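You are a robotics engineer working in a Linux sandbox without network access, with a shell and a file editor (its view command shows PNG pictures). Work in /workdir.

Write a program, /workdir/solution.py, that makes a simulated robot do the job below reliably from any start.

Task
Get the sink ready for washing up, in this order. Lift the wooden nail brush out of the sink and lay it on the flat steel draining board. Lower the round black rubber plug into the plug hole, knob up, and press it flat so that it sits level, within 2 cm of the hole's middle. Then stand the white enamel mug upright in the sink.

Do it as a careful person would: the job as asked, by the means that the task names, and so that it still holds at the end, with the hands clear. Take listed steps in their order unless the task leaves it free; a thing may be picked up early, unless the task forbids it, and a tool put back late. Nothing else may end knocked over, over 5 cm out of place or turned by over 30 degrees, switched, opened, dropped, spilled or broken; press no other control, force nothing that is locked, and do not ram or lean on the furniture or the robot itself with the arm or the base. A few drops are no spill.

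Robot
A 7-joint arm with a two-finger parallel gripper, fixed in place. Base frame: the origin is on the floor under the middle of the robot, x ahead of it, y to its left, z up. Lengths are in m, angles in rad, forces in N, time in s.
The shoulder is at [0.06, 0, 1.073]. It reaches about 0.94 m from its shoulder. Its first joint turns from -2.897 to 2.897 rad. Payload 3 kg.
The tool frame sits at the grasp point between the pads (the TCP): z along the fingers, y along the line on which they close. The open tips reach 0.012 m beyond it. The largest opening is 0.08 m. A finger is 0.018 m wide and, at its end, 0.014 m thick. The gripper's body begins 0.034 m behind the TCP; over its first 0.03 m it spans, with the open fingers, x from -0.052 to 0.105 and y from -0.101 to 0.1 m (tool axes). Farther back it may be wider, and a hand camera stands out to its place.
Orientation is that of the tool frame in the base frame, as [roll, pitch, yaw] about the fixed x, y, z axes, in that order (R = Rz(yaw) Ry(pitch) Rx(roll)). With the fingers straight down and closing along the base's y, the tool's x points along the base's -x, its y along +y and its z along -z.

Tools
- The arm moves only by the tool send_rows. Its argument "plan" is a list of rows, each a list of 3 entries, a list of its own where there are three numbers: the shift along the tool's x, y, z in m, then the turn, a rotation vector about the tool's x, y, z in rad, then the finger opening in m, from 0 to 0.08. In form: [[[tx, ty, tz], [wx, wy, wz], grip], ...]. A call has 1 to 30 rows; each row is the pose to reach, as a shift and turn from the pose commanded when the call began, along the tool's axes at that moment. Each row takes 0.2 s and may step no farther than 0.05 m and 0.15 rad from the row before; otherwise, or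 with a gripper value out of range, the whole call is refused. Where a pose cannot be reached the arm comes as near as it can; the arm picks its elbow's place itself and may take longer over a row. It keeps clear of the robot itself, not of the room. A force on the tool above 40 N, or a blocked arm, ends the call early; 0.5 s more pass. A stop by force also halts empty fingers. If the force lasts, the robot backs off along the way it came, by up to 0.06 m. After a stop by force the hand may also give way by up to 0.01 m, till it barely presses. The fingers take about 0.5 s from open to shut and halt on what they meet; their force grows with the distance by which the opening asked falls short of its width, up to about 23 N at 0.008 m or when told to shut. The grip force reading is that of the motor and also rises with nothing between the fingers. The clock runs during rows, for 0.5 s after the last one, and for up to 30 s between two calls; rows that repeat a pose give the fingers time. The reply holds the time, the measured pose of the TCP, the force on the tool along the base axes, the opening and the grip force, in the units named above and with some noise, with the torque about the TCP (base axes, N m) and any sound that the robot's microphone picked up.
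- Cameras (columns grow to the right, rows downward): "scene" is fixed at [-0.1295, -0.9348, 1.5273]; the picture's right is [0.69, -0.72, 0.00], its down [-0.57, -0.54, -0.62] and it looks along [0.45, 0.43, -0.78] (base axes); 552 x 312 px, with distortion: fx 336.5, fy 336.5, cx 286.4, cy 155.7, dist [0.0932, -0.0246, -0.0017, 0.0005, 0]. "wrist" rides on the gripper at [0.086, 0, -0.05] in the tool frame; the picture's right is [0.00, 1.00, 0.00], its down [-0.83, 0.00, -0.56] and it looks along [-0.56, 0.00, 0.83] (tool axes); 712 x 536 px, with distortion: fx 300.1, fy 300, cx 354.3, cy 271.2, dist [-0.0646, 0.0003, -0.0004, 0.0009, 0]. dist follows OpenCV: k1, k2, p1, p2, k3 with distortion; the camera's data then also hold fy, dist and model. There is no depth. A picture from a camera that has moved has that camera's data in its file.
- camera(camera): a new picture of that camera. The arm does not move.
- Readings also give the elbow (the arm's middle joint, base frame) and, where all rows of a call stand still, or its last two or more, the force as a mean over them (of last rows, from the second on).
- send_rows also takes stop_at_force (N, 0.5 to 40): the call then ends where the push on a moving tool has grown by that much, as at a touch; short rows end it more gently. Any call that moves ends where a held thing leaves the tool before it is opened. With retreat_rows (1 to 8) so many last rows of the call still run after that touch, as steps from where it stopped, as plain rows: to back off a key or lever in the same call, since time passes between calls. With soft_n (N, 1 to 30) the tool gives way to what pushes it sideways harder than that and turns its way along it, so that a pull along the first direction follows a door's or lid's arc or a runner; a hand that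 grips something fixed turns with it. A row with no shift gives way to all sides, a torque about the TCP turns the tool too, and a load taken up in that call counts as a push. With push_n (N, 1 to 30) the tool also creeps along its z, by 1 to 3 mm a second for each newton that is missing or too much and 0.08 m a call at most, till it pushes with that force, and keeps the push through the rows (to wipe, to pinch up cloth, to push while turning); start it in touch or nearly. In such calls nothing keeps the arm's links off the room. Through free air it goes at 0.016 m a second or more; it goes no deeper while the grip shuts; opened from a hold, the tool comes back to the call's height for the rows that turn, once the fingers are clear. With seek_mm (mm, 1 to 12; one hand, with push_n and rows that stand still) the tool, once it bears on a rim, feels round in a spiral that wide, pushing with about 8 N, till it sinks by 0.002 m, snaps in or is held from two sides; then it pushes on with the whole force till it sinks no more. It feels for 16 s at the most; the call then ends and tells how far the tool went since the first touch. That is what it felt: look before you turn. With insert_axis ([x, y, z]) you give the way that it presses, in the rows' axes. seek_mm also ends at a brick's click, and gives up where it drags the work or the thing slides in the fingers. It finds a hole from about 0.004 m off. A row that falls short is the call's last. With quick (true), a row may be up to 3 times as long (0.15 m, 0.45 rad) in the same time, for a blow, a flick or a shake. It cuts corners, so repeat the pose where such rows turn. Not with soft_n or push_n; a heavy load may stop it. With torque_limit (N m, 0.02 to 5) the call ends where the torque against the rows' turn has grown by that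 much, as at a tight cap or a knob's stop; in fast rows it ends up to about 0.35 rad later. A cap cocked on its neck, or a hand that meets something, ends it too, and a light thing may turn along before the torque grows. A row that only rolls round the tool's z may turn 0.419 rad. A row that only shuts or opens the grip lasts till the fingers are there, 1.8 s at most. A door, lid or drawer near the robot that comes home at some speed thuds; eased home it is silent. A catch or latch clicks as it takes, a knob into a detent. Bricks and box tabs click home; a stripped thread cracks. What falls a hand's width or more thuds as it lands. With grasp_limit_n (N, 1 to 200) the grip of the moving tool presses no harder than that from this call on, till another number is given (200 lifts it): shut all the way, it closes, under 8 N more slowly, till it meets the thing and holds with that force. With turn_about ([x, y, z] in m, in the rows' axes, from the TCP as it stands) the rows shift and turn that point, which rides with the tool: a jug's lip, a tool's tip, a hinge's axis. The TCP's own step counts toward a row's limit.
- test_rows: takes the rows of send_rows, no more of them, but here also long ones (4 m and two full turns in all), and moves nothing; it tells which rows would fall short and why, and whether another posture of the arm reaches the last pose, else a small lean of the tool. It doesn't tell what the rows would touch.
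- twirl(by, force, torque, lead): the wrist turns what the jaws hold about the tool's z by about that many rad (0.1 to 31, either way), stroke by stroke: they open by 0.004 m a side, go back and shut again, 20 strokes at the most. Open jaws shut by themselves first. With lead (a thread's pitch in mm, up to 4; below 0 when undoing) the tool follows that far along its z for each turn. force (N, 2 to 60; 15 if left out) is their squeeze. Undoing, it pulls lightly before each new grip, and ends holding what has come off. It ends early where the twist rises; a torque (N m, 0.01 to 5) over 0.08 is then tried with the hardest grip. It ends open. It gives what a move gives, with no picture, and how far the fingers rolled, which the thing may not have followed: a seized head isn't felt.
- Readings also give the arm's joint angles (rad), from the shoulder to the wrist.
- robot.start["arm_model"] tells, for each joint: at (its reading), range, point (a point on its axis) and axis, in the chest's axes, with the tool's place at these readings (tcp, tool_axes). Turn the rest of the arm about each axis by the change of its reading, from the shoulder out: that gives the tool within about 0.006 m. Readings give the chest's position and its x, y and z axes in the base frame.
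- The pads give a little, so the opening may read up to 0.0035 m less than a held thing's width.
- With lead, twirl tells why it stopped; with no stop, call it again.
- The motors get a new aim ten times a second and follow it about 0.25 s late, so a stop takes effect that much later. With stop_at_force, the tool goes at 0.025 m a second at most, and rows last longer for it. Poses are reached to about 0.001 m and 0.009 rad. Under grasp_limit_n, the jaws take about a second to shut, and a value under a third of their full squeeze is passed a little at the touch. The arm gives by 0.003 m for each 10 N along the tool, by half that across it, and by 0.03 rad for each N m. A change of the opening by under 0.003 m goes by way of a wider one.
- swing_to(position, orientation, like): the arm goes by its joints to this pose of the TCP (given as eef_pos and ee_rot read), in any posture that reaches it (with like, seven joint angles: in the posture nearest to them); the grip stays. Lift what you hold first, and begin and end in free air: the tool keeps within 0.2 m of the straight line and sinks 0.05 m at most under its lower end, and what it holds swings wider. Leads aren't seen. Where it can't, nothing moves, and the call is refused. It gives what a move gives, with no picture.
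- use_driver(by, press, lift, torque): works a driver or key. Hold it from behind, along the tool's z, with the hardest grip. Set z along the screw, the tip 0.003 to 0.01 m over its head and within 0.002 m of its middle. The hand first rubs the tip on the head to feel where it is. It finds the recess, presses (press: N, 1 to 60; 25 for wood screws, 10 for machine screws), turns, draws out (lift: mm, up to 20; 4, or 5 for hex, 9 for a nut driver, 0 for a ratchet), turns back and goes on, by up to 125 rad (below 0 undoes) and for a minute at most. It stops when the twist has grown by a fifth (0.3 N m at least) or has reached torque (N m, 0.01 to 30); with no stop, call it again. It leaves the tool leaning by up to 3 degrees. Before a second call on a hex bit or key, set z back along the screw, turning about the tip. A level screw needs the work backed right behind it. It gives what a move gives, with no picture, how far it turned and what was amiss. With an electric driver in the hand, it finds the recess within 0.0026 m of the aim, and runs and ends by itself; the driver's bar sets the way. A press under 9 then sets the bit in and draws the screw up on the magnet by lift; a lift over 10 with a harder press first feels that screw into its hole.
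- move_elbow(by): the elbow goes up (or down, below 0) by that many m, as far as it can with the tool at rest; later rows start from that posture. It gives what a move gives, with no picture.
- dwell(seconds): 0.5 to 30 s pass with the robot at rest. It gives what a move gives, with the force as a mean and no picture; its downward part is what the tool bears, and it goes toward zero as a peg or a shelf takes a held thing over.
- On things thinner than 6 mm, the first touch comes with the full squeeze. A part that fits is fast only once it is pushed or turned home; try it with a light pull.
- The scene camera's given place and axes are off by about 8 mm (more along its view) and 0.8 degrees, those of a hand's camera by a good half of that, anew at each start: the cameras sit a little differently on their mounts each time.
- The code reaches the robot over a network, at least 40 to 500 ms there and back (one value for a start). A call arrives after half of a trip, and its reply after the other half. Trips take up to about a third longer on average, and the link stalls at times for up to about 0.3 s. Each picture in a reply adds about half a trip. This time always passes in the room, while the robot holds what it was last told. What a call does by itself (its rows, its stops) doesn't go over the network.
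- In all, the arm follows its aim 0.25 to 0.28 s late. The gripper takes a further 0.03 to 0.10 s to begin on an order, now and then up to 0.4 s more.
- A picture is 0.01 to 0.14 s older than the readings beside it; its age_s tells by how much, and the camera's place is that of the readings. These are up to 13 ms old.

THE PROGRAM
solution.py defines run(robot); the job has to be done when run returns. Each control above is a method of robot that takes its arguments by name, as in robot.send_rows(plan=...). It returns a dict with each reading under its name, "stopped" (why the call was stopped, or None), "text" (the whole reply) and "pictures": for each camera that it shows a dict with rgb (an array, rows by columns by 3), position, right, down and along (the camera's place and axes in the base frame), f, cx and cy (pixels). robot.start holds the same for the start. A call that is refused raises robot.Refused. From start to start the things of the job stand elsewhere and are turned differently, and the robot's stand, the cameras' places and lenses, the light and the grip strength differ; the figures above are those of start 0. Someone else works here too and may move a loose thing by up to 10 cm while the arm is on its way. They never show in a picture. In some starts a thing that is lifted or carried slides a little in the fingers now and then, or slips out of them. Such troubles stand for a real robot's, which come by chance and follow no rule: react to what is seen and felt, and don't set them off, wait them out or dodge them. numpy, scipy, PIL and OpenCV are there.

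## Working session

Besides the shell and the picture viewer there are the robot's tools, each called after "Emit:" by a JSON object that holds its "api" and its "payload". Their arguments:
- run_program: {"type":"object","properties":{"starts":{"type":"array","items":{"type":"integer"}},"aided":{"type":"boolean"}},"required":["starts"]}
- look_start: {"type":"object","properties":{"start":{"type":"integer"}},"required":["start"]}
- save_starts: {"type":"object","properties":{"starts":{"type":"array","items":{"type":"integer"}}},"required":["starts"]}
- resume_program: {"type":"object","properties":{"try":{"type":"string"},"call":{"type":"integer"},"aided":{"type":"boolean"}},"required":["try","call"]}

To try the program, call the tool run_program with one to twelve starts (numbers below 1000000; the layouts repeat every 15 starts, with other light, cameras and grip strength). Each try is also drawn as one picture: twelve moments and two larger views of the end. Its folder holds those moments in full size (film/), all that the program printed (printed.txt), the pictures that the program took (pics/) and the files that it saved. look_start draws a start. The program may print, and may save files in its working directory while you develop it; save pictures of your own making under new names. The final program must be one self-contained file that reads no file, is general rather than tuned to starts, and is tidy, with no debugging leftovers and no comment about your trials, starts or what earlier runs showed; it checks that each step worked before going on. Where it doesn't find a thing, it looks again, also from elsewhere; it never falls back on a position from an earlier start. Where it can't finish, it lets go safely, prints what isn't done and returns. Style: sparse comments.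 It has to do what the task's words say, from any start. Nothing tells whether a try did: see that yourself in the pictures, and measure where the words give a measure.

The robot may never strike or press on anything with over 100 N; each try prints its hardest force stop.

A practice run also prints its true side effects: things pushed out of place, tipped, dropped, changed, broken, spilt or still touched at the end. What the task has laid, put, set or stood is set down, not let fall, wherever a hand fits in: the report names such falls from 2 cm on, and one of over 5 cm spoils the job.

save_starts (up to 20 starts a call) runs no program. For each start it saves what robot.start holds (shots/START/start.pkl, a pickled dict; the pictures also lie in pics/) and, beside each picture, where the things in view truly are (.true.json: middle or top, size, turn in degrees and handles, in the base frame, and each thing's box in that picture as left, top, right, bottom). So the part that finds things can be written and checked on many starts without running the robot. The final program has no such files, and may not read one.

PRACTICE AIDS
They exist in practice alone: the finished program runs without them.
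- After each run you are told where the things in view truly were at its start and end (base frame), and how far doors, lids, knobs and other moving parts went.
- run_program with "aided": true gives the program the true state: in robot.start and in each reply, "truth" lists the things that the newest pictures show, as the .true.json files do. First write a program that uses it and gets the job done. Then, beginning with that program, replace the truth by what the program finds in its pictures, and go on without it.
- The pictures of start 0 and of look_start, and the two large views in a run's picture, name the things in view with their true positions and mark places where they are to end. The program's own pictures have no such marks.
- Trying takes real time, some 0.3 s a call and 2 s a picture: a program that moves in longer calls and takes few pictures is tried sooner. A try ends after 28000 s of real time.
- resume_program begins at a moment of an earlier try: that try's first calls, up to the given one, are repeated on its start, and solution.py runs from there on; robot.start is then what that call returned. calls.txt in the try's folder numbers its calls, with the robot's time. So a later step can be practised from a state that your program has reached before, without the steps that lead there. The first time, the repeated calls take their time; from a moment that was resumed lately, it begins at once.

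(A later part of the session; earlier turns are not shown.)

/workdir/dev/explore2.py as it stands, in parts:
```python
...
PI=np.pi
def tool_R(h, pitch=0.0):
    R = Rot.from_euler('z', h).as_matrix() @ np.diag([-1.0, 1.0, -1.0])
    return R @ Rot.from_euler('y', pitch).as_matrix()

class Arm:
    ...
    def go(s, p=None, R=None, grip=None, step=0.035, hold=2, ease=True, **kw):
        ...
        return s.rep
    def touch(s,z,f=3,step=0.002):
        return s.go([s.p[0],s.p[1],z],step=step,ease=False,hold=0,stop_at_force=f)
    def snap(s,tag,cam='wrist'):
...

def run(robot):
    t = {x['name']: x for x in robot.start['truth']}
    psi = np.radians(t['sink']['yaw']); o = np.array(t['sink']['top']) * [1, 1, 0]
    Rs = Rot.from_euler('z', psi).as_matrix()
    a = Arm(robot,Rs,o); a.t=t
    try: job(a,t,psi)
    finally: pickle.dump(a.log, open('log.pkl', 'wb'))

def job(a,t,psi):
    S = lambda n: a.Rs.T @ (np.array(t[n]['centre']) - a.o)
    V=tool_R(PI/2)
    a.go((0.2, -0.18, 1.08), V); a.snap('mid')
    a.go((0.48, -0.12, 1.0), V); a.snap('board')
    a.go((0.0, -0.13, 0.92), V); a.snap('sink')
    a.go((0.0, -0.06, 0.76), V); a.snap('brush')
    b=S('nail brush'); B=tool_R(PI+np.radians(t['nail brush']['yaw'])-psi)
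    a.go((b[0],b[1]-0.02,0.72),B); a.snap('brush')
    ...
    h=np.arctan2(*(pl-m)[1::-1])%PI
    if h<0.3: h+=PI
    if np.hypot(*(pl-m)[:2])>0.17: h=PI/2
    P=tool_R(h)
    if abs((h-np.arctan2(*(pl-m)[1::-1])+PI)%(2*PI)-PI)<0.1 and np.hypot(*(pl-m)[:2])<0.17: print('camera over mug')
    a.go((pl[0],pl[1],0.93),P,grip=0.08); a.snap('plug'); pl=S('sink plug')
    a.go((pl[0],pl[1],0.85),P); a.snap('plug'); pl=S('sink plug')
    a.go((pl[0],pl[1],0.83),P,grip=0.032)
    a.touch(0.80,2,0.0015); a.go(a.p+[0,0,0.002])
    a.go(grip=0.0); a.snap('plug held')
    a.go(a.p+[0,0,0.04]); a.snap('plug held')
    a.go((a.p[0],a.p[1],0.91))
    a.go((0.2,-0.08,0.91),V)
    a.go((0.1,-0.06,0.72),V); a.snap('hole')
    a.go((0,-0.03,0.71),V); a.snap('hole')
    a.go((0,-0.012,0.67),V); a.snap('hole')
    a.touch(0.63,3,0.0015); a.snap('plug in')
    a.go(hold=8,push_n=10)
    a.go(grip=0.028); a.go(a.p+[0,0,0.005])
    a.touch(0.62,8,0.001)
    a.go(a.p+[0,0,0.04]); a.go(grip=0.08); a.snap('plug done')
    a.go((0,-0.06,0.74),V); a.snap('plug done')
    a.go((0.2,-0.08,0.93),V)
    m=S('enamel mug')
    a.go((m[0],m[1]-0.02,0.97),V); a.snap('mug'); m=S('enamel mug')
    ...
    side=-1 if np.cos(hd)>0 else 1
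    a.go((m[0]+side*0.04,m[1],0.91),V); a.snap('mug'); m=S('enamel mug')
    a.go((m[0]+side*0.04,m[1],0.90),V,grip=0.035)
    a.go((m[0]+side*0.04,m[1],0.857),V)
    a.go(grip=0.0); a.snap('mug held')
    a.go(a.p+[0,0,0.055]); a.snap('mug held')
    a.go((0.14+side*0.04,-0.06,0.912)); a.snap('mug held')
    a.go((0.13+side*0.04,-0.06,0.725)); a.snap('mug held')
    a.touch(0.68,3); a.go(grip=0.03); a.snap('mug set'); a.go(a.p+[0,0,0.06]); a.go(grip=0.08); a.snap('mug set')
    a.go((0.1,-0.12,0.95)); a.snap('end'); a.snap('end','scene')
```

View /tmp/a.png

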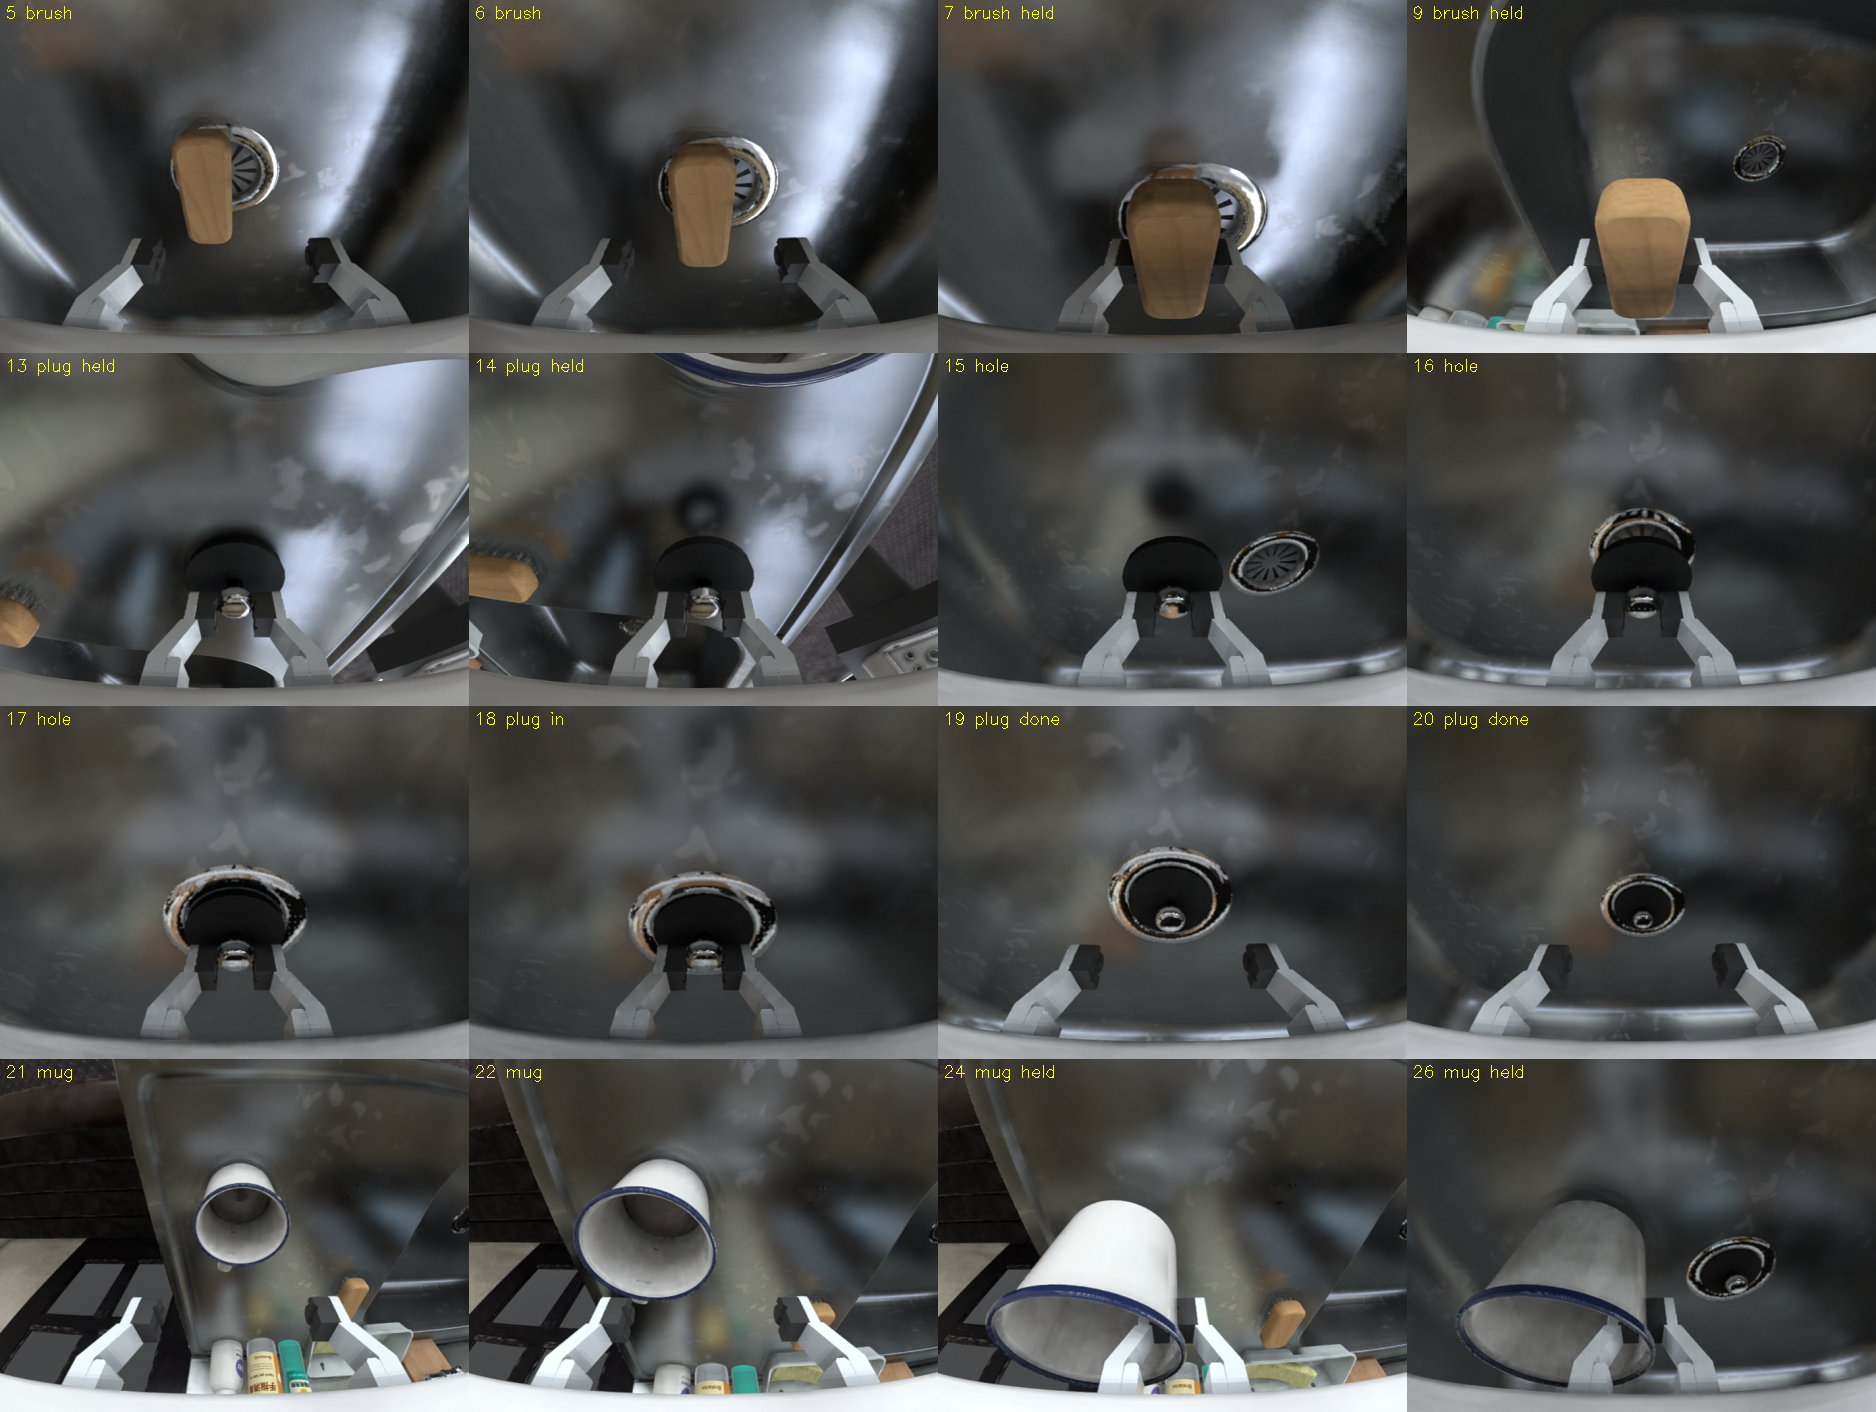

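```bash
cd /workdir; grep -n "" runs/003_start0/calls.txt | sed -n 44,54p; python3 - <<'E'
s=open('/workdir/dev/explore2.py').read()
i=s.index('def run(robot)')
s=s[:i]+'''
def run(robot):
    psi = np.radians(-135); o = np.array([0.585,-0.379,0])
    Rs = Rot.from_euler('z', psi).as_matrix()
    a = Arm(robot,Rs,o); a.t={}; a.grip=0.0
    V=tool_R(PI/2)
    for du,dv in [(0.003,0),(0.005,0),(0.007,0),(0.010,0),(0.014,0),(0.02,0),(-0.003,0),(-0.005,0),(-0.008,0),(0,0.003),(0,0.005),(0,0.008),(0,-0.003),(0,-0.005),(0,-0.008)]:
        a.go((du,-0.0118+dv,0.678),V)
        print('---',du,dv)
        a.touch(0.63,3.5,0.0012)
        a.go(a.p+[0,0,0.012])
    a.go((0.008,-0.0118,0.678),V)
    a.touch(0.63,3.5,0.0012); a.snap('off')
    a.go(hold=8,push_n=10,seek_mm=8); a.snap('off')
    a.go(grip=0.03); a.go(a.p+[0,0,0.04]); a.snap('off')
'''
open('/workdir/solution.py','w').write(s)
E
```

```text
44:44 70.7 s send_rows
45:45 70.7 s camera
46:46 72.1 s send_rows
47:47 72.2 s camera
48:48 74.0 s send_rows
49:49 74.0 s camera
50:50 76.5 s send_rows
51:51 78.2 s send_rows
52:52 79.4 s send_rows
53:53 83.3 s send_rows
54:54 84.6 s send_rows
```

Emit:
{"api": "resume_program", "payload": {"try": "runs/003_start0", "call": 49, "aided": true}}

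```text
start 0: the program ran to its end; ended at 162 s after 53 calls; force stops 0; side effects: none; picture: runs/004_start0/film.png
truly, at the start (base frame, m): nail brush middle [0.585, -0.379, 0.657], turned -135.0 degrees; draining board top [0.191, -0.693, 0.794], turned -135.0 degrees; sink plug middle [0.177, -0.594, 0.808], turned -135.0 degrees; plug hole top [0.577, -0.371, 0.632], turned -135.0 degrees; enamel mug middle [0.09, -0.709, 0.834], turned -62.0 degrees; sink top [0.585, -0.379, 0.64], turned -135.0 degrees
truly, at the end (base frame, m): nail brush middle [0.344, -0.69, 0.811], turned 135.0 degrees; draining board top [0.191, -0.693, 0.794], turned -135.0 degrees; sink plug middle [0.577, -0.371, 0.646], turned 126.0 degrees; plug hole top [0.577, -0.371, 0.632], turned -135.0 degrees; enamel mug middle [0.091, -0.709, 0.834], turned -62.0 degrees; sink top [0.585, -0.379, 0.64], turned -135.0 degrees; tap spout middle [0.603, -0.532, 0.961], turned to 0.0 degrees (shut 0.0, open 40.0); tap lever middle [0.578, -0.664, 0.928], turned to -0.0 degrees (shut 0.0, open 80.0); sponge tray middle [0.518, -0.756, 0.825], turned -133.0 degrees; yellow sponge middle [0.49, -0.775, 0.817]
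truly, parts that move: tap spout turns from 0 (shut) to 40 (open) degrees: 0 at the start, 0 to 0 on the way, 0 at the end; tap lever turns from 0 (shut) to 80 (open) degrees: -0 at the start, -0 to -0 on the way, -0 at the end; sink drawer slides from 0 (shut) to 330 (open) mm: 0 at the start, 0 to 0 on the way, 0 at the end; hand gel pump slides from 0 (shut) to 12 (open) mm: -0 at the start, -0 to -0 on the way, -0 at the end; foam soap pump slides from 0 (shut) to 14 (open) mm: -0 at the start, -0 to -0 on the way, -0 at the end; centre sink door turns from 0 (shut) to 100 (open) degrees: 0 at the start, 0 to 0 on the way, 0 at the end; stickered sink door turns from 0 (shut) to 88 (open) degrees: 0 at the start, 0 to 0 on the way, 0 at the end
8 ] [ 1.000e-04 -1.950e-02  6.775e-01] None F [-0.4, -1.2, 0.2] M [0.02, 0.01, 0.02] op 0.0189 23.2 ['mean force: [-0.03, -0.18, -0.62]']
--- 0 -0.008
138.8 [ 1.00e-04 -1.95e-02  6.30e-01] [-0.     -0.0178  0.6713] stopped in row 8: the force on the tool changed by as much as was asked; the commanded pose now lies on the row's line, as far along as the tool got F [0.1, -0.4, 0.8] M [-0.02, 0.06, 0.05] op 0.0189 22.7 ["stopped in row 8: the force on the tool changed by as much as was asked; the commanded pose now lies on the row's line, as far along as the tool got"]
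140.0 [-0.     -0.0178  0.6833] [ 1.000e-04 -1.980e-02  6.836e-01] None F [-0.6, -0.1, -0.2] M [0.01, 0.0, -0.04] op 0.0189 22.9 ['mean force: [-0.05, 0.1, -0.25]']
141.2 [ 0.008  -0.0118  0.678 ] [ 0.0076 -0.0117  0.6784] None F [0.2, -0.1, -1.0] M [-0.02, 0.01, -0.03] op 0.0189 22.7 ['mean force: [0.1, -0.42, -0.6]']
143.1 [ 0.0076 -0.0117  0.63  ] [ 0.0078 -0.0114  0.672 ] stopped in row 7: the force on the tool changed by as much as was asked; the commanded pose now lies on the row's line, as far along as the tool got F [0.1, -0.1, -1.2] M [-0.02, 0.02, 0.04] op 0.0189 22.9 ["stopped in row 7: the force on the tool changed by as much as was asked; the commanded pose now lies on the row's line, as far along as the tool got"]
   snap off [('rush', [0.39, 0.049, 0.811], 135.0, 0), ('plug', [0.008, -0.012, 0.654], 127.0, 1), (' mug', [0.583, -0.116, 0.834], -62.0, 0)]
158.9 [ 0.0078 -0.0114  0.672 ] [-0.003  -0.0085  0.6671] stopped in row 9: it sank and bears again, or is held from two sides; the commanded pose is now the measured one F [-0.5, 0.0, -0.3] M [-0.02, -0.02, -0.03] op 0.019 23.0 ['mean force: [0.1, 0.29, 7.52]', 'the tool went since the first touch: [0.0095, 0.0054, -0.0043]', 'stopped in row 9: it sank and bears again, or is held from two sides; the commanded pose is now the measured one']
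   snap off [('rush', [0.39, 0.049, 0.811], 135.0, 0), ('plug', [-0.001, -0.01, 0.651], 126.0, 11), (' mug', [0.583, -0.116, 0.834], -62.0, 0)]
160.3 [-0.003  -0.0085  0.6671] [-0.003  -0.0085  0.667 ] None F [-0.3, 0.5, -1.6] M [-0.01, -0.03, -0.02] op 0.0297 0.0 ['mean force: [-0.23, -0.03, 0.16]']
161.7 [-0.003  -0.0085  0.707 ] [-0.0032 -0.0076  0.7074] None F [-0.5, -0.8, 0.0] M [-0.01, -0.01, -0.01] op 0.0297 0.2 ['mean force: [-0.17, -0.03, 0.3]']
   snap off [('rush', [0.39, 0.049, 0.811], 135.0, 0), ('plug', [-0.0, -0.011, 0.646], 126.0, 0), (' mug', [0.583, -0.116, 0.834], -62.0, 0)]
```

```bash
cd /workdir; grep -A1 -- '^---' runs/004_start0/printed.txt | grep -v '^--$' | sed -e "s/stopped in row \([0-9]*\): the force on the tool changed by as much as was asked; the commanded pose now lies on the row's line, as far along as the tool got/TOUCH\1/g" | cut -c1-130 | paste - -
sed -i 's/a.touch(0.80,2,0.0015)/a.touch(0.80,3.5,0.0015)/; s/def touch(s,z,f=3,/def touch(s,z,f=3.5,/; s/a.touch(0.63,3,/a.touch(0.63,3.5,/; s/a.touch(0.68,3)/a.touch(0.68,3.5)/' dev/explore2.py; cp dev/explore2.py solution.py
```

```text
--- 0.003 0	76.7 [ 0.0033 -0.0124  0.63  ] [ 0.0025 -0.0122  0.6718] TOUCH8 F [1.1, 1.9, 0.2] M [0.02, 0.02, 0.02] op 0.0189 22.7 ["TOUCH8"]
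--- 0.005 0	80.9 [ 0.0042 -0.0115  0.63  ] [ 0.004  -0.0114  0.6719] TOUCH6 F [0.5, 0.3, -0.3] M [0.01, 0.02, 0.0] op 0.0189 23.1 ["TOUCH6"]
--- 0.007 0	85.2 [ 0.0057 -0.0127  0.63  ] [ 0.0052 -0.012   0.6716] TOUCH7 F [-0.4, 0.1, 0.5] M [-0.02, -0.01, 0.01] op 0.0189 23.3 ["TOUCH7"
--- 0.01 0	89.8 [ 0.011  -0.0115  0.63  ] [ 0.0107 -0.0112  0.6719] TOUCH8 F [-0.6, 1.1, 1.3] M [0.02, 0.02, -0.05] op 0.0189 23.1 ["TOUCH8"]
--- 0.014 0	94.2 [ 0.0144 -0.011   0.63  ] [ 0.0141 -0.0117  0.6716] TOUCH8 F [1.0, -0.3, -0.9] M [0.0, 0.02, 0.04] op 0.0189 23.3 ["TOUCH8"]
--- 0.02 0	98.7 [ 0.0206 -0.0116  0.63  ] [ 0.0211 -0.0118  0.6716] TOUCH8 F [0.2, -0.4, 0.1] M [0.02, -0.02, 0.02] op 0.0189 22.8 ["TOUCH8"]
--- -0.003 0	103.0 [-0.0039 -0.0114  0.63  ] [-0.0028 -0.0114  0.6713] TOUCH7 F [0.0, -0.4, 0.6] M [0.06, 0.01, 0.03] op 0.0189 23.0 ["TOUCH7"]
--- -0.005 0	107.4 [-0.0053 -0.0121  0.63  ] [-0.0046 -0.0121  0.6716] TOUCH8 F [-0.2, 0.6, 0.4] M [0.03, 0.01, 0.01] op 0.0189 23.0 ["TOUCH8"]
--- -0.008 0	111.6 [-0.0082 -0.0115  0.63  ] [-0.0084 -0.0112  0.6716] TOUCH7 F [0.0, -0.1, 0.8] M [0.03, 0.05, -0.01] op 0.0189 22.6 ["TOUCH7"
--- 0 0.003	116.2 [ 1.0e-04 -9.1e-03  6.3e-01] [-4.000e-04 -9.200e-03  6.703e-01] TOUCH9 F [0.1, 0.3, -0.5] M [-0.01, 0.02, 0.01] op 0.0189 22
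--- 0 0.005	120.8 [ 4.0e-04 -6.4e-03  6.3e-01] [-0.001  -0.0061  0.6713] TOUCH8 F [0.2, 1.1, 1.3] M [-0.02, 0.02, -0.04] op 0.0189 22.9 ["TOUC
--- 0 0.008	125.2 [ 4.0e-04 -5.1e-03  6.3e-01] [ 0.0011 -0.0035  0.6716] TOUCH8 F [-0.2, 0.7, -0.2] M [0.01, 0.0, -0.02] op 0.0189 23.1 ["TOUC
--- 0 -0.003	129.8 [-1.00e-04 -1.53e-02  6.30e-01] [-0.0011 -0.0153  0.6711] TOUCH9 F [-1.7, 1.0, 0.9] M [0.08, 0.0, 0.06] op 0.0189 22.7 ["TOU
--- 0 -0.005	134.3 [ 1.00e-04 -1.73e-02  6.30e-01] [ 1.000e-04 -1.770e-02  6.713e-01] TOUCH8 F [-0.5, 0.9, -0.9] M [0.0, 0.01, 0.0] op 0.0189 2
--- 0 -0.008	138.8 [ 1.00e-04 -1.95e-02  6.30e-01] [-0.     -0.0178  0.6713] TOUCH8 F [0.1, -0.4, 0.8] M [-0.02, 0.06, 0.05] op 0.0189 22.7 ["T
```

Emit:
{"api": "run_program", "payload": {"starts": [1,2,3,4,5,6,7,8,9,10,11,12], "aided": true}}

```text
start 1: the program ran to its end; ended at 134 s after 82 calls; force stops 2, the hardest at 41 N; side effects: none; picture: runs/005_start1/film.png
truly, at the start (base frame, m): nail brush middle [0.55, -0.344, 0.657], turned -135.0 degrees; draining board top [0.156, -0.658, 0.794], turned -135.0 degrees; sink plug middle [0.142, -0.559, 0.808], turned -135.0 degrees; plug hole top [0.542, -0.335, 0.632], turned -135.0 degrees; enamel mug middle [0.258, -0.671, 0.834], turned 62.0 degrees; sink top [0.55, -0.344, 0.64], turned -135.0 degrees
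truly, at the end (base frame, m): nail brush middle [0.013, -0.642, 0.811], turned 135.0 degrees; draining board top [0.156, -0.658, 0.794], turned -135.0 degrees; sink plug middle [0.541, -0.335, 0.646], turned -136.0 degrees; plug hole top [0.542, -0.335, 0.632], turned -135.0 degrees; enamel mug middle [0.342, -0.456, 0.68], turned 89.0 degrees; sink top [0.55, -0.344, 0.64], turned -135.0 degrees; tap spout middle [0.567, -0.497, 0.961], turned to 0.0 degrees (shut 0.0, open 40.0); tap lever middle [0.543, -0.628, 0.928], turned to -0.0 degrees (shut 0.0, open 80.0); sponge tray middle [0.483, -0.72, 0.825], turned -133.0 degrees; yellow sponge middle [0.455, -0.74, 0.817]
truly, parts that move: tap spout turns from 0 (shut) to 40 (open) degrees: 0 at the start, 0 to 0 on the way, 0 at the end; tap lever turns from 0 (shut) to 80 (open) degrees: -0 at the start, -0 to -0 on the way, -0 at the end; sink drawer slides from 0 (shut) to 330 (open) mm: 0 at the start, 0 to 0 on the way, 0 at the end; hand gel pump slides from 0 (shut) to 12 (open) mm: -0 at the start, -0 to -0 on the way, -0 at the end; foam soap pump slides from 0 (shut) to 14 (open) mm: -0 at the start, -0 to -0 on the way, -0 at the end; centre sink door turns from 0 (shut) to 100 (open) degrees: 0 at the start, 0 to 0 on the way, 0 at the end; stickered sink door turns from 0 (shut) to 88 (open) degrees: 0 at the start, 0 to 0 on the way, 0 at the end
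], 135.0, 0), ('plug', [0.0, -0.013, 0.646], -136.0, 0), (' mug', [0.173, -0.064, 0.834], 76.0, 49)]
123.2 [ 0.17  -0.06   0.725] [ 0.1711 -0.0604  0.7616] stopped in row 8: the force on the tool passed its limit at 40 N (the readings are from after the stop); the commanded pose is now the measured one F [0.2, 0.4, -1.1] M [-0.01, 0.0, 0.0] op 0.0029 36.1 ['stops so far: 2, the hardest at 41 N', 'stopped in row 8: the force on the tool passed its limit at 40 N (the readings are from after the stop); the commanded pose is now the measured one']
   snap mug held [('rush', [0.59, -0.169, 0.811], 135.0, 0), ('plug', [0.0, -0.013, 0.646], -136.0, 0), (' mug', [0.164, -0.066, 0.684], 77.0, 48)]
124.8 [ 0.1711 -0.0604  0.68  ] [ 0.1715 -0.0602  0.7614] stopped in row 2: the force on the tool changed by as much as was asked; the commanded pose now lies on the row's line, as far along as the tool got F [-0.4, -0.1, 0.4] M [0.03, 0.07, -0.01] op 0.0029 35.7 ['stops so far: 2, the hardest at 41 N', "stopped in row 2: the force on the tool changed by as much as was asked; the commanded pose now lies on the row's line, as far along as the tool got"]
126.4 [ 0.1715 -0.0602  0.7614] [ 0.1714 -0.0601  0.7614] None F [-0.8, -0.1, -0.6] M [0.0, 0.0, -0.03] op 0.0298 0.7 ['mean force: [-0.27, -0.18, -0.19]', 'stops so far: 2, the hardest at 41 N']
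   snap mug set [('rush', [0.59, -0.169, 0.811], 135.0, 0), ('plug', [0.0, -0.013, 0.646], -136.0, 0), (' mug', [0.17, -0.067, 0.685], 74.0, 42)]
128.5 [ 0.1714 -0.0601  0.8214] [ 0.171  -0.0609  0.8213] None F [0.2, -0.2, -0.5] M [-0.02, 0.01, 0.0] op 0.0298 0.2 ['mean force: [-0.44, 0.41, 0.23]', 'stops so far: 2, the hardest at 41 N']
130.3 [ 0.171  -0.0609  0.8213] [ 0.171  -0.0609  0.8212] None F [0.3, 0.4, -0.2] M [0.03, 0.02, 0.01] op 0.0802 0.0 ['mean force: [0.18, -0.15, -0.11]', 'stops so far: 2, the hardest at 41 N']
   snap mug set [('rush', [0.59, -0.169, 0.811], 135.0, 0), ('plug', [0.0, -0.013, 0.646], -136.0, 0), (' mug', [0.226, -0.068, 0.68], 89.0, 0)]
133.3 [ 0.1  -0.12  0.95] [ 0.1001 -0.1183  0.9511] None F [0.4, -0.1, -0.3] M [0.03, 0.0, -0.04] op 0.0802 0.1 ['mean force: [-0.07, 0.28, 0.14]', 'stops so far: 2, the hardest at 41 N']
   snap end [('rush', [0.59, -0.169, 0.811], 135.0, 0), ('plug', [0.0, -0.013, 0.646], -136.0, 0), (' mug', [0.226, -0.068, 0.68], 89.0, 0)]
   snap end [('rush', [0.59, -0.169, 0.811], 135.0, 0), ('plug', [0.0, -0.013, 0.646], -136.0, 0), (' mug', [0.226, -0.068, 0.68], 89.0, 0)]

start 2: the program ran to its end; ended at 124 s after 82 calls; force stops 0; side effects: none; picture: runs/005_start2/film.png
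truly, at the start (base frame, m): nail brush middle [0.379, 0.515, 0.657], turned -45.0 degrees; draining board top [0.693, 0.12, 0.794], turned -45.0 degrees; sink plug middle [0.665, 0.105, 0.808], turned 136.0 degrees; plug hole top [0.371, 0.506, 0.632], turned -45.0 degrees; enamel mug middle [0.821, 0.083, 0.834], turned 63.0 degrees; sink top [0.379, 0.515, 0.64], turned -45.0 degrees; tap spout middle [0.532, 0.532, 0.961], turned to 0.0 degrees (shut 0.0, open 40.0); tap lever middle [0.664, 0.507, 0.928], turned to -0.0 degrees (shut 0.0, open 80.0); dish soap cap middle [0.873, 0.359, 0.964], turned -57.0 degrees; yellow sponge middle [0.775, 0.419, 0.817]
truly, at the end (base frame, m): nail brush middle [0.688, 0.275, 0.811], turned -135.0 degrees; draining board top [0.693, 0.12, 0.794], turned -45.0 degrees; sink plug middle [0.37, 0.506, 0.649], turned -177.0 degrees; plug hole top [0.371, 0.506, 0.632], turned -45.0 degrees; enamel mug middle [0.441, 0.39, 0.68], turned 42.0 degrees; sink top [0.379, 0.515, 0.64], turned -45.0 degrees; tap spout middle [0.532, 0.532, 0.961], turned to 0.0 degrees (shut 0.0, open 40.0); tap lever middle [0.664, 0.507, 0.928], turned to -0.0 degrees (shut 0.0, open 80.0); sponge tray middle [0.756, 0.447, 0.825], turned -43.0 degrees; yellow sponge middle [0.775, 0.419, 0.817]
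truly, parts that move: tap spout turns from 0 (shut) to 40 (open) degrees: 0 at the start, 0 to 0 on the way, 0 at the end; tap lever turns from 0 (shut) to 80 (open) degrees: -0 at the start, -0 to -0 on the way, -0 at the end; hand gel pump slides from 0 (shut) to 12 (open) mm: -0 at the start, -0 to -0 on the way, -0 at the end; foam soap pump slides from 0 (shut) to 14 (open) mm: -0 at the start, -0 to -0 on the way, -0 at the end
59  0.0068 0.9119] [0.6587 0.0072 0.912 ] None F [0.7, 0.8, -1.8] M [-0.04, -0.03, 0.02] op 0.0036 30.7 ['mean force: [-0.34, 0.05, -1.28]']
   snap mug held [('rush', [0.388, 0.049, 0.811], -135.0, 0), ('plug', [0.0, -0.013, 0.649], -177.0, 7), (' mug', [0.621, 0.023, 0.889], 42.0, 0)]
109.5 [ 0.18  -0.06   0.912] [ 0.1793 -0.061   0.9128] None F [-0.4, -0.2, -1.2] M [-0.01, -0.04, 0.02] op 0.0036 31.3 ['mean force: [-0.29, 0.06, -1.49]']
   snap mug held [('rush', [0.388, 0.049, 0.811], -135.0, 0), ('plug', [0.0, -0.013, 0.649], -177.0, 7), (' mug', [0.141, -0.047, 0.89], 42.0, 0)]
112.3 [ 0.17  -0.06   0.725] [ 0.1699 -0.0596  0.7259] None F [-1.4, -0.4, -1.3] M [-0.01, -0.03, -0.04] op 0.0036 31.3 ['mean force: [-0.04, 0.07, -1.62]']
   snap mug held [('rush', [0.388, 0.049, 0.811], -135.0, 0), ('plug', [0.0, -0.013, 0.649], -177.0, 7), (' mug', [0.132, -0.045, 0.703], 42.0, 0)]
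115.8 [ 0.1699 -0.0596  0.68  ] [ 0.1699 -0.0589  0.7031] stopped in row 14: the force on the tool changed by as much as was asked; the commanded pose now lies on the row's line, as far along as the tool got F [0.6, -0.2, 0.1] M [-0.06, 0.0, -0.04] op 0.0036 31.7 ["stopped in row 14: the force on the tool changed by as much as was asked; the commanded pose now lies on the row's line, as far along as the tool got"]
117.3 [ 0.1699 -0.0589  0.7031] [ 0.169  -0.0591  0.7028] None F [0.0, -1.0, 0.1] M [-0.01, 0.02, -0.02] op 0.0304 0.1 ['mean force: [0.07, 0.0, 0.22]']
   snap mug set [('rush', [0.388, 0.049, 0.811], -135.0, 0), ('plug', [0.0, -0.013, 0.649], -177.0, 7), (' mug', [0.132, -0.045, 0.68], 42.0, 0)]
119.0 [ 0.169  -0.0591  0.7628] [ 0.1689 -0.0593  0.7632] None F [0.6, 0.3, -1.0] M [0.01, -0.03, 0.0] op 0.0304 0.1 ['mean force: [-0.18, -0.09, 0.69]']
120.4 [ 0.1689 -0.0593  0.7632] [ 0.1689 -0.0593  0.7632] None F [0.5, 0.3, -0.3] M [0.02, -0.02, -0.01] op 0.0797 0.0 ['mean force: [0.15, 0.03, 0.19]']
   snap mug set [('rush', [0.388, 0.049, 0.811], -135.0, 0), ('plug', [0.0, -0.013, 0.649], -177.0, 7), (' mug', [0.132, -0.045, 0.68], 42.0, 0)]
123.4 [ 0.1  -0.12  0.95] [ 0.1008 -0.1202  0.9499] None F [-0.3, 0.3, 0.1] M [0.0, -0.01, -0.01] op 0.0797 0.0 ['mean force: [-0.08, -0.27, 0.17]']
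   snap end [('rush', [0.388, 0.049, 0.811], -135.0, 0), ('plug', [0.0, -0.013, 0.649], -177.0, 7), (' mug', [0.132, -0.045, 0.68], 42.0, 0)]
   snap end [('rush', [0.388, 0.049, 0.811], -135.0, 0), ('plug', [0.0, -0.013, 0.649], -177.0, 7), (' mug', [0.132, -0.045, 0.68], 42.0, 0)]

start 3: the program ran to its end; ended at 125 s after 82 calls; force stops 0; side effects: none; picture: runs/005_start3/film.png
truly, at the start (base frame, m): nail brush middle [0.414, 0.55, 0.657], turned -45.0 degrees; draining board top [0.728, 0.156, 0.794], turned -45.0 degrees; sink plug middle [0.595, 0.151, 0.808], turned 135.0 degrees; plug hole top [0.406, 0.542, 0.632], turned -45.0 degrees; enamel mug middle [0.7, 0.218, 0.834], turned -108.0 degrees; sink top [0.414, 0.55, 0.64], turned -45.0 degrees
truly, at the end (base frame, m): nail brush middle [0.711, 0.012, 0.811], turned -135.0 degrees; draining board top [0.728, 0.156, 0.794], turned -45.0 degrees; sink plug middle [0.406, 0.542, 0.646], turned 148.0 degrees; plug hole top [0.406, 0.542, 0.632], turned -45.0 degrees; enamel mug middle [0.455, 0.406, 0.68], turned -131.0 degrees; sink top [0.414, 0.55, 0.64], turned -45.0 degrees; tap spout middle [0.567, 0.567, 0.961], turned to 0.0 degrees (shut 0.0, open 40.0); tap lever middle [0.699, 0.543, 0.928], turned to -0.0 degrees (shut 0.0, open 80.0); sponge tray middle [0.791, 0.483, 0.825], turned -43.0 degrees; yellow sponge middle [0.811, 0.454, 0.817]
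truly, parts that move: tap spout turns from 0 (shut) to 40 (open) degrees: 0 at the start, 0 to 0 on the way, 0 at the end; tap lever turns from 0 (shut) to 80 (open) degrees: -0 at the start, -0 to -0 on the way, -0 at the end; hand gel pump slides from 0 (shut) to 12 (open) mm: -0 at the start, -0 to -0 on the way, -0 at the end; foam soap pump slides from 0 (shut) to 14 (open) mm: -0 at the start, -0 to -0 on the way, -0 at the end
0.3959 -0.034   0.9105] [ 0.3971 -0.0338  0.9116] None F [0.1, -0.3, -1.7] M [0.05, 0.02, -0.02] op 0.0037 36.2 ['mean force: [0.11, 0.01, -0.7]']
   snap mug held [('rush', [0.59, -0.17, 0.811], -135.0, 0), ('plug', [0.0, -0.011, 0.646], 148.0, 0), (' mug', [0.436, -0.049, 0.89], -131.0, 1)]
110.1 [ 0.1   -0.06   0.912] [ 0.0983 -0.0605  0.9101] None F [-0.2, -0.7, -1.1] M [0.02, 0.04, 0.0] op 0.0037 36.0 ['mean force: [0.14, 0.18, -1.32]']
   snap mug held [('rush', [0.59, -0.17, 0.811], -135.0, 0), ('plug', [0.0, -0.011, 0.646], 148.0, 0), (' mug', [0.138, -0.076, 0.888], -131.0, 0)]
113.0 [ 0.09  -0.06   0.725] [ 0.0907 -0.0595  0.7249] None F [0.1, 0.2, -1.1] M [0.07, 0.04, 0.02] op 0.0037 36.3 ['mean force: [0.05, 0.35, -1.26]']
   snap mug held [('rush', [0.59, -0.17, 0.811], -135.0, 0), ('plug', [0.0, -0.011, 0.646], 148.0, 0), (' mug', [0.13, -0.075, 0.703], -131.0, 0)]
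116.8 [ 0.0907 -0.0595  0.68  ] [ 0.0912 -0.0584  0.7014] stopped in row 14: the force on the tool changed by as much as was asked; the commanded pose now lies on the row's line, as far along as the tool got F [-0.4, 0.4, 0.3] M [0.01, 0.01, -0.03] op 0.0037 35.7 ["stopped in row 14: the force on the tool changed by as much as was asked; the commanded pose now lies on the row's line, as far along as the tool got"]
118.2 [ 0.0912 -0.0584  0.7014] [ 0.0912 -0.0584  0.7014] None F [-0.1, -0.9, 0.1] M [0.03, -0.01, -0.03] op 0.0299 0.1 ['mean force: [-0.09, -0.03, 0.0]']
   snap mug set [('rush', [0.59, -0.17, 0.811], -135.0, 0), ('plug', [0.0, -0.011, 0.646], 148.0, 0), (' mug', [0.131, -0.073, 0.68], -131.0, 0)]
120.1 [ 0.0912 -0.0584  0.7614] [ 0.09   -0.0602  0.7596] None F [-0.1, -0.9, -0.9] M [0.02, 0.0, -0.03] op 0.0299 0.2 ['mean force: [-0.27, -0.08, -0.07]']
121.6 [ 0.09   -0.0602  0.7596] [ 0.09   -0.0602  0.7595] None F [0.0, 0.8, 0.8] M [-0.04, -0.01, 0.01] op 0.0797 0.0 ['mean force: [0.18, 0.07, 0.11]']
   snap mug set [('rush', [0.59, -0.17, 0.811], -135.0, 0), ('plug', [0.0, -0.011, 0.646], 148.0, 0), (' mug', [0.131, -0.073, 0.68], -131.0, 0)]
124.5 [ 0.1  -0.12  0.95] [ 0.1    -0.1187  0.9506] None F [-0.7, 0.4, 0.6] M [0.0, -0.03, -0.02] op 0.0797 0.1 ['mean force: [-0.21, 0.04, 0.05]']
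   snap end [('rush', [0.59, -0.17, 0.811], -135.0, 0), ('plug', [0.0, -0.011, 0.646], 148.0, 0), (' mug', [0.131, -0.073, 0.68], -131.0, 0)]
   snap end [('rush', [0.59, -0.17, 0.811], -135.0, 0), ('plug', [0.0, -0.011, 0.646], 148.0, 0), (' mug', [0.131, -0.073, 0.68], -131.0, 0)]

start 4: the program ran to its end; ended at 121 s after 82 calls; force stops 0; side effects: none; picture: runs/005_start4/film.png
truly, at the start (base frame, m): nail brush middle [0.238, 0.656, 0.657], turned -45.0 degrees; draining board top [0.552, 0.262, 0.794], turned -45.0 degrees; sink plug middle [0.453, 0.247, 0.808], turned -45.0 degrees; plug hole top [0.229, 0.648, 0.632], turned -45.0 degrees; enamel mug middle [0.729, 0.297, 0.834], turned -136.0 degrees; sink top [0.238, 0.656, 0.64], turned -45.0 degrees; tap spout middle [0.391, 0.673, 0.961], turned to 0.0 degrees (shut 0.0, open 40.0); tap lever middle [0.522, 0.649, 0.928], turned to -0.0 degrees (shut 0.0, open 80.0); dish soap cap middle [0.731, 0.501, 0.964], turned -57.0 degrees; hand gel pump middle [0.773, 0.449, 1.019], slid to -0.0 (shut 0.0, open 0.012); yellow sponge middle [0.634, 0.561, 0.817]; dish soap bottle middle [0.731, 0.501, 0.876], turned -57.0 degrees; sponge tray middle [0.614, 0.589, 0.825], turned -43.0 degrees
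truly, at the end (base frame, m): nail brush middle [0.535, 0.402, 0.811], turned -135.0 degrees; draining board top [0.552, 0.262, 0.794], turned -45.0 degrees; sink plug middle [0.23, 0.648, 0.65], turned -48.0 degrees; plug hole top [0.229, 0.648, 0.632], turned -45.0 degrees; enamel mug middle [0.284, 0.507, 0.68], turned -110.0 degrees; sink top [0.238, 0.656, 0.64], turned -45.0 degrees; tap spout middle [0.391, 0.673, 0.961], turned to 0.0 degrees (shut 0.0, open 40.0); tap lever middle [0.522, 0.649, 0.928], turned to -0.0 degrees (shut 0.0, open 80.0); sponge tray middle [0.614, 0.589, 0.825], turned -43.0 degrees; yellow sponge middle [0.634, 0.561, 0.817]
truly, parts that move: tap spout turns from 0 (shut) to 40 (open) degrees: 0 at the start, 0 to 0 on the way, 0 at the end; tap lever turns from 0 (shut) to 80 (open) degrees: -0 at the start, -0 to -0 on the way, -0 at the end; hand gel pump slides from 0 (shut) to 12 (open) mm: -0 at the start, -0 to -0 on the way, -0 at the end; foam soap pump slides from 0 (shut) to 14 (open) mm: -0 at the start, -0 to -0 on the way, -0 at the end
4], -113.0, 0)]
101.2 [0.6423 0.0926 0.9107] [0.6425 0.0923 0.9095] None F [-0.3, -0.4, -1.0] M [-0.02, -0.05, 0.0] op 0.004 23.0 ['mean force: [-0.34, 0.1, -1.06]']
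   snap mug held [('rush', [0.39, 0.03, 0.811], -135.0, 0), ('plug', [0.0, -0.011, 0.65], -48.0, 8), (' mug', [0.61, 0.078, 0.888], -113.0, 0)]
106.3 [ 0.18  -0.06   0.912] [ 0.1779 -0.0583  0.9143] None F [0.0, 0.4, -1.2] M [-0.05, -0.03, -0.02] op 0.004 23.1 ['mean force: [-0.04, -0.14, -1.59]']
   snap mug held [('rush', [0.39, 0.03, 0.811], -135.0, 0), ('plug', [0.0, -0.011, 0.65], -48.0, 8), (' mug', [0.146, -0.072, 0.893], -113.0, 0)]
109.1 [ 0.17  -0.06   0.725] [ 0.1706 -0.0591  0.7255] None F [0.4, -0.3, -0.9] M [-0.03, -0.03, -0.02] op 0.0029 23.2 ['mean force: [0.06, 0.13, -1.4]']
   snap mug held [('rush', [0.39, 0.03, 0.811], -135.0, 0), ('plug', [0.0, -0.011, 0.65], -48.0, 8), (' mug', [0.138, -0.073, 0.704], -110.0, 0)]
112.8 [ 0.1706 -0.0591  0.68  ] [ 0.1704 -0.0591  0.702 ] stopped in row 14: the force on the tool changed by as much as was asked; the commanded pose now lies on the row's line, as far along as the tool got F [-0.2, -0.5, 0.9] M [-0.03, 0.02, 0.0] op 0.0029 23.2 ["stopped in row 14: the force on the tool changed by as much as was asked; the commanded pose now lies on the row's line, as far along as the tool got"]
114.2 [ 0.1704 -0.0591  0.702 ] [ 0.1704 -0.0591  0.702 ] None F [-0.6, -0.3, 0.4] M [0.0, 0.01, 0.0] op 0.0298 0.0 ['mean force: [-0.01, 0.04, 0.02]']
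   snap mug set [('rush', [0.39, 0.03, 0.811], -135.0, 0), ('plug', [0.0, -0.011, 0.65], -48.0, 8), (' mug', [0.138, -0.073, 0.68], -110.0, 0)]
115.9 [ 0.1704 -0.0591  0.762 ] [ 0.1706 -0.0607  0.762 ] None F [0.6, 0.2, 0.1] M [0.02, 0.03, 0.02] op 0.0298 0.1 ['mean force: [0.05, 0.38, 0.08]']
117.5 [ 0.1706 -0.0607  0.762 ] [ 0.1706 -0.0607  0.7619] None F [0.0, 0.5, 0.5] M [0.01, -0.01, 0.03] op 0.0797 0.1 ['mean force: [-0.01, -0.14, 0.08]']
   snap mug set [('rush', [0.39, 0.03, 0.811], -135.0, 0), ('plug', [0.0, -0.011, 0.65], -48.0, 8), (' mug', [0.138, -0.073, 0.68], -110.0, 0)]
120.4 [ 0.1  -0.12  0.95] [ 0.0978 -0.1193  0.95  ] None F [0.6, 0.2, -1.1] M [0.0, 0.03, 0.03] op 0.0797 0.0 ['mean force: [-0.09, 0.21, 0.02]']
   snap end [('rush', [0.39, 0.03, 0.811], -135.0, 0), ('plug', [0.0, -0.011, 0.65], -48.0, 8), (' mug', [0.138, -0.073, 0.68], -110.0, 0)]
   snap end [('rush', [0.39, 0.03, 0.811], -135.0, 0), ('plug', [0.0, -0.011, 0.65], -48.0, 8), (' mug', [0.138, -0.073, 0.68], -110.0, 0)]

start 5: the program ran to its end; ended at 133 s after 82 calls; force stops 1, the hardest at 45 N; side effects: none; picture: runs/005_start5/film.png
truly, at the start (base frame, m): nail brush middle [0.732, 0.096, 0.657], turned -90.0 degrees; draining board top [0.675, -0.405, 0.794], turned -90.0 degrees; sink plug middle [0.595, -0.345, 0.808], turned -90.0 degrees; plug hole top [0.72, 0.096, 0.632], turned -90.0 degrees; enamel mug middle [0.709, -0.452, 0.834], turned -86.0 degrees; sink top [0.732, 0.096, 0.64], turned -90.0 degrees
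truly, at the end (base frame, m): nail brush middle [0.783, -0.295, 0.811], turned 180.0 degrees; draining board top [0.675, -0.405, 0.794], turned -90.0 degrees; sink plug middle [0.721, 0.096, 0.646], turned -47.0 degrees; plug hole top [0.72, 0.096, 0.632], turned -90.0 degrees; enamel mug middle [0.715, -0.47, 0.834], turned -81.0 degrees; sink top [0.732, 0.096, 0.64], turned -90.0 degrees; tap spout middle [0.852, 0.0, 0.961], turned to 0.0 degrees (shut 0.0, open 40.0); tap lever middle [0.928, -0.111, 0.928], turned to -0.0 degrees (shut 0.0, open 80.0); sponge tray middle [0.951, -0.218, 0.825], turned -88.0 degrees; yellow sponge middle [0.945, -0.252, 0.817]
truly, parts that move: tap spout turns from 0 (shut) to 40 (open) degrees: 0 at the start, 0 to 0 on the way, 0 at the end; tap lever turns from 0 (shut) to 80 (open) degrees: -0 at the start, -0 to -0 on the way, -0 at the end; sink drawer slides from 0 (shut) to 330 (open) mm: 0 at the start, 0 to 0 on the way, 0 at the end; hand gel pump slides from 0 (shut) to 12 (open) mm: -0 at the start, -0 to -0 on the way, -0 at the end; foam soap pump slides from 0 (shut) to 14 (open) mm: -0 at the start, -0 to -0 on the way, -0 at the end
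.509  -0.0193  0.9393] None F [-0.1, 0.3, 0.7] M [0.01, 0.01, 0.01] op 0.0001 21.2 ['mean force: [-0.1, -0.19, 0.27]', 'stops so far: 1, the hardest at 45 N']
   snap mug held [('rush', [0.391, 0.051, 0.811], 180.0, 0), ('plug', [-0.0, -0.011, 0.646], -47.0, 0), (' mug', [0.566, -0.017, 0.834], -81.0, 0)]
115.4 [ 0.1   -0.06   0.912] [ 0.0999 -0.06    0.9115] None F [0.1, 0.0, 0.3] M [-0.02, 0.0, -0.02] op 0.0001 21.1 ['mean force: [-0.3, 0.15, 0.0]', 'stops so far: 1, the hardest at 45 N']
   snap mug held [('rush', [0.391, 0.051, 0.811], 180.0, 0), ('plug', [-0.0, -0.011, 0.646], -47.0, 0), (' mug', [0.566, -0.017, 0.834], -81.0, 0)]
118.4 [ 0.09  -0.06   0.725] [ 0.0895 -0.0595  0.7252] None F [0.6, 0.7, -1.0] M [-0.01, -0.01, 0.03] op 0.0001 20.5 ['mean force: [0.31, 0.38, -0.33]', 'stops so far: 1, the hardest at 45 N']
   snap mug held [('rush', [0.391, 0.051, 0.811], 180.0, 0), ('plug', [-0.0, -0.011, 0.646], -47.0, 0), (' mug', [0.566, -0.017, 0.834], -81.0, 0)]
123.9 [ 0.0895 -0.0595  0.68  ] [ 0.0892 -0.0593  0.6797] None F [-1.1, -0.5, -0.1] M [-0.02, 0.01, 0.01] op 0.0001 21.1 ['stops so far: 1, the hardest at 45 N']
125.4 [ 0.0892 -0.0593  0.6797] [ 0.0892 -0.0593  0.6797] None F [-0.5, 1.0, 0.1] M [0.0, -0.02, -0.01] op 0.0301 0.1 ['mean force: [-0.03, 0.0, 0.19]', 'stops so far: 1, the hardest at 45 N']
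   snap mug set [('rush', [0.391, 0.051, 0.811], 180.0, 0), ('plug', [-0.0, -0.011, 0.646], -47.0, 0), (' mug', [0.566, -0.017, 0.834], -81.0, 0)]
127.4 [ 0.0892 -0.0593  0.7397] [ 0.0904 -0.0596  0.7395] None F [-0.6, 0.1, -0.1] M [-0.03, 0.01, 0.0] op 0.0301 0.0 ['mean force: [-0.2, 0.12, 0.13]', 'stops so far: 1, the hardest at 45 N']
128.9 [ 0.0904 -0.0596  0.7395] [ 0.0904 -0.0595  0.7394] None F [-0.4, -0.5, 0.7] M [-0.01, 0.01, -0.05] op 0.0799 0.1 ['mean force: [-0.03, -0.18, -0.29]', 'stops so far: 1, the hardest at 45 N']
   snap mug set [('rush', [0.391, 0.051, 0.811], 180.0, 0), ('plug', [-0.0, -0.011, 0.646], -47.0, 0), (' mug', [0.566, -0.017, 0.834], -81.0, 0)]
132.1 [ 0.1  -0.12  0.95] [ 0.0995 -0.1204  0.9493] None F [-0.2, 0.0, -0.1] M [0.0, -0.01, 0.04] op 0.0799 0.0 ['mean force: [-0.08, 0.17, -0.14]', 'stops so far: 1, the hardest at 45 N']
   snap end [('rush', [0.391, 0.051, 0.811], 180.0, 0), ('plug', [-0.0, -0.011, 0.646], -47.0, 0), (' mug', [0.566, -0.017, 0.834], -81.0, 0)]
   snap end [('rush', [0.391, 0.051, 0.811], 180.0, 0), ('plug', [-0.0, -0.011, 0.646], -47.0, 0), (' mug', [0.566, -0.017, 0.834], -81.0, 0)]

start 6: the program ran to its end; ended at 143 s after 82 calls; force stops 0; side effects: none; picture: runs/005_start6/film.png
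truly, at the start (base frame, m): nail brush middle [0.379, 0.586, 0.657], turned -45.0 degrees; draining board top [0.693, 0.191, 0.794], turned -45.0 degrees; sink plug middle [0.594, 0.177, 0.808], turned -45.0 degrees; plug hole top [0.37, 0.577, 0.632], turned -45.0 degrees; enamel mug middle [0.693, 0.229, 0.834], turned 39.0 degrees; sink top [0.379, 0.586, 0.64], turned -45.0 degrees
truly, at the end (base frame, m): nail brush middle [0.675, 0.047, 0.811], turned -135.0 degrees; draining board top [0.693, 0.191, 0.794], turned -45.0 degrees; sink plug middle [0.37, 0.578, 0.646], turned -28.0 degrees; plug hole top [0.37, 0.577, 0.632], turned -45.0 degrees; enamel mug middle [0.434, 0.468, 0.68], turned 61.0 degrees; sink top [0.379, 0.586, 0.64], turned -45.0 degrees; tap spout middle [0.532, 0.603, 0.961], turned to 0.0 degrees (shut 0.0, open 40.0); tap lever middle [0.663, 0.578, 0.928], turned to -0.0 degrees (shut 0.0, open 80.0); sponge tray middle [0.755, 0.518, 0.825], turned -43.0 degrees; yellow sponge middle [0.775, 0.49, 0.817]
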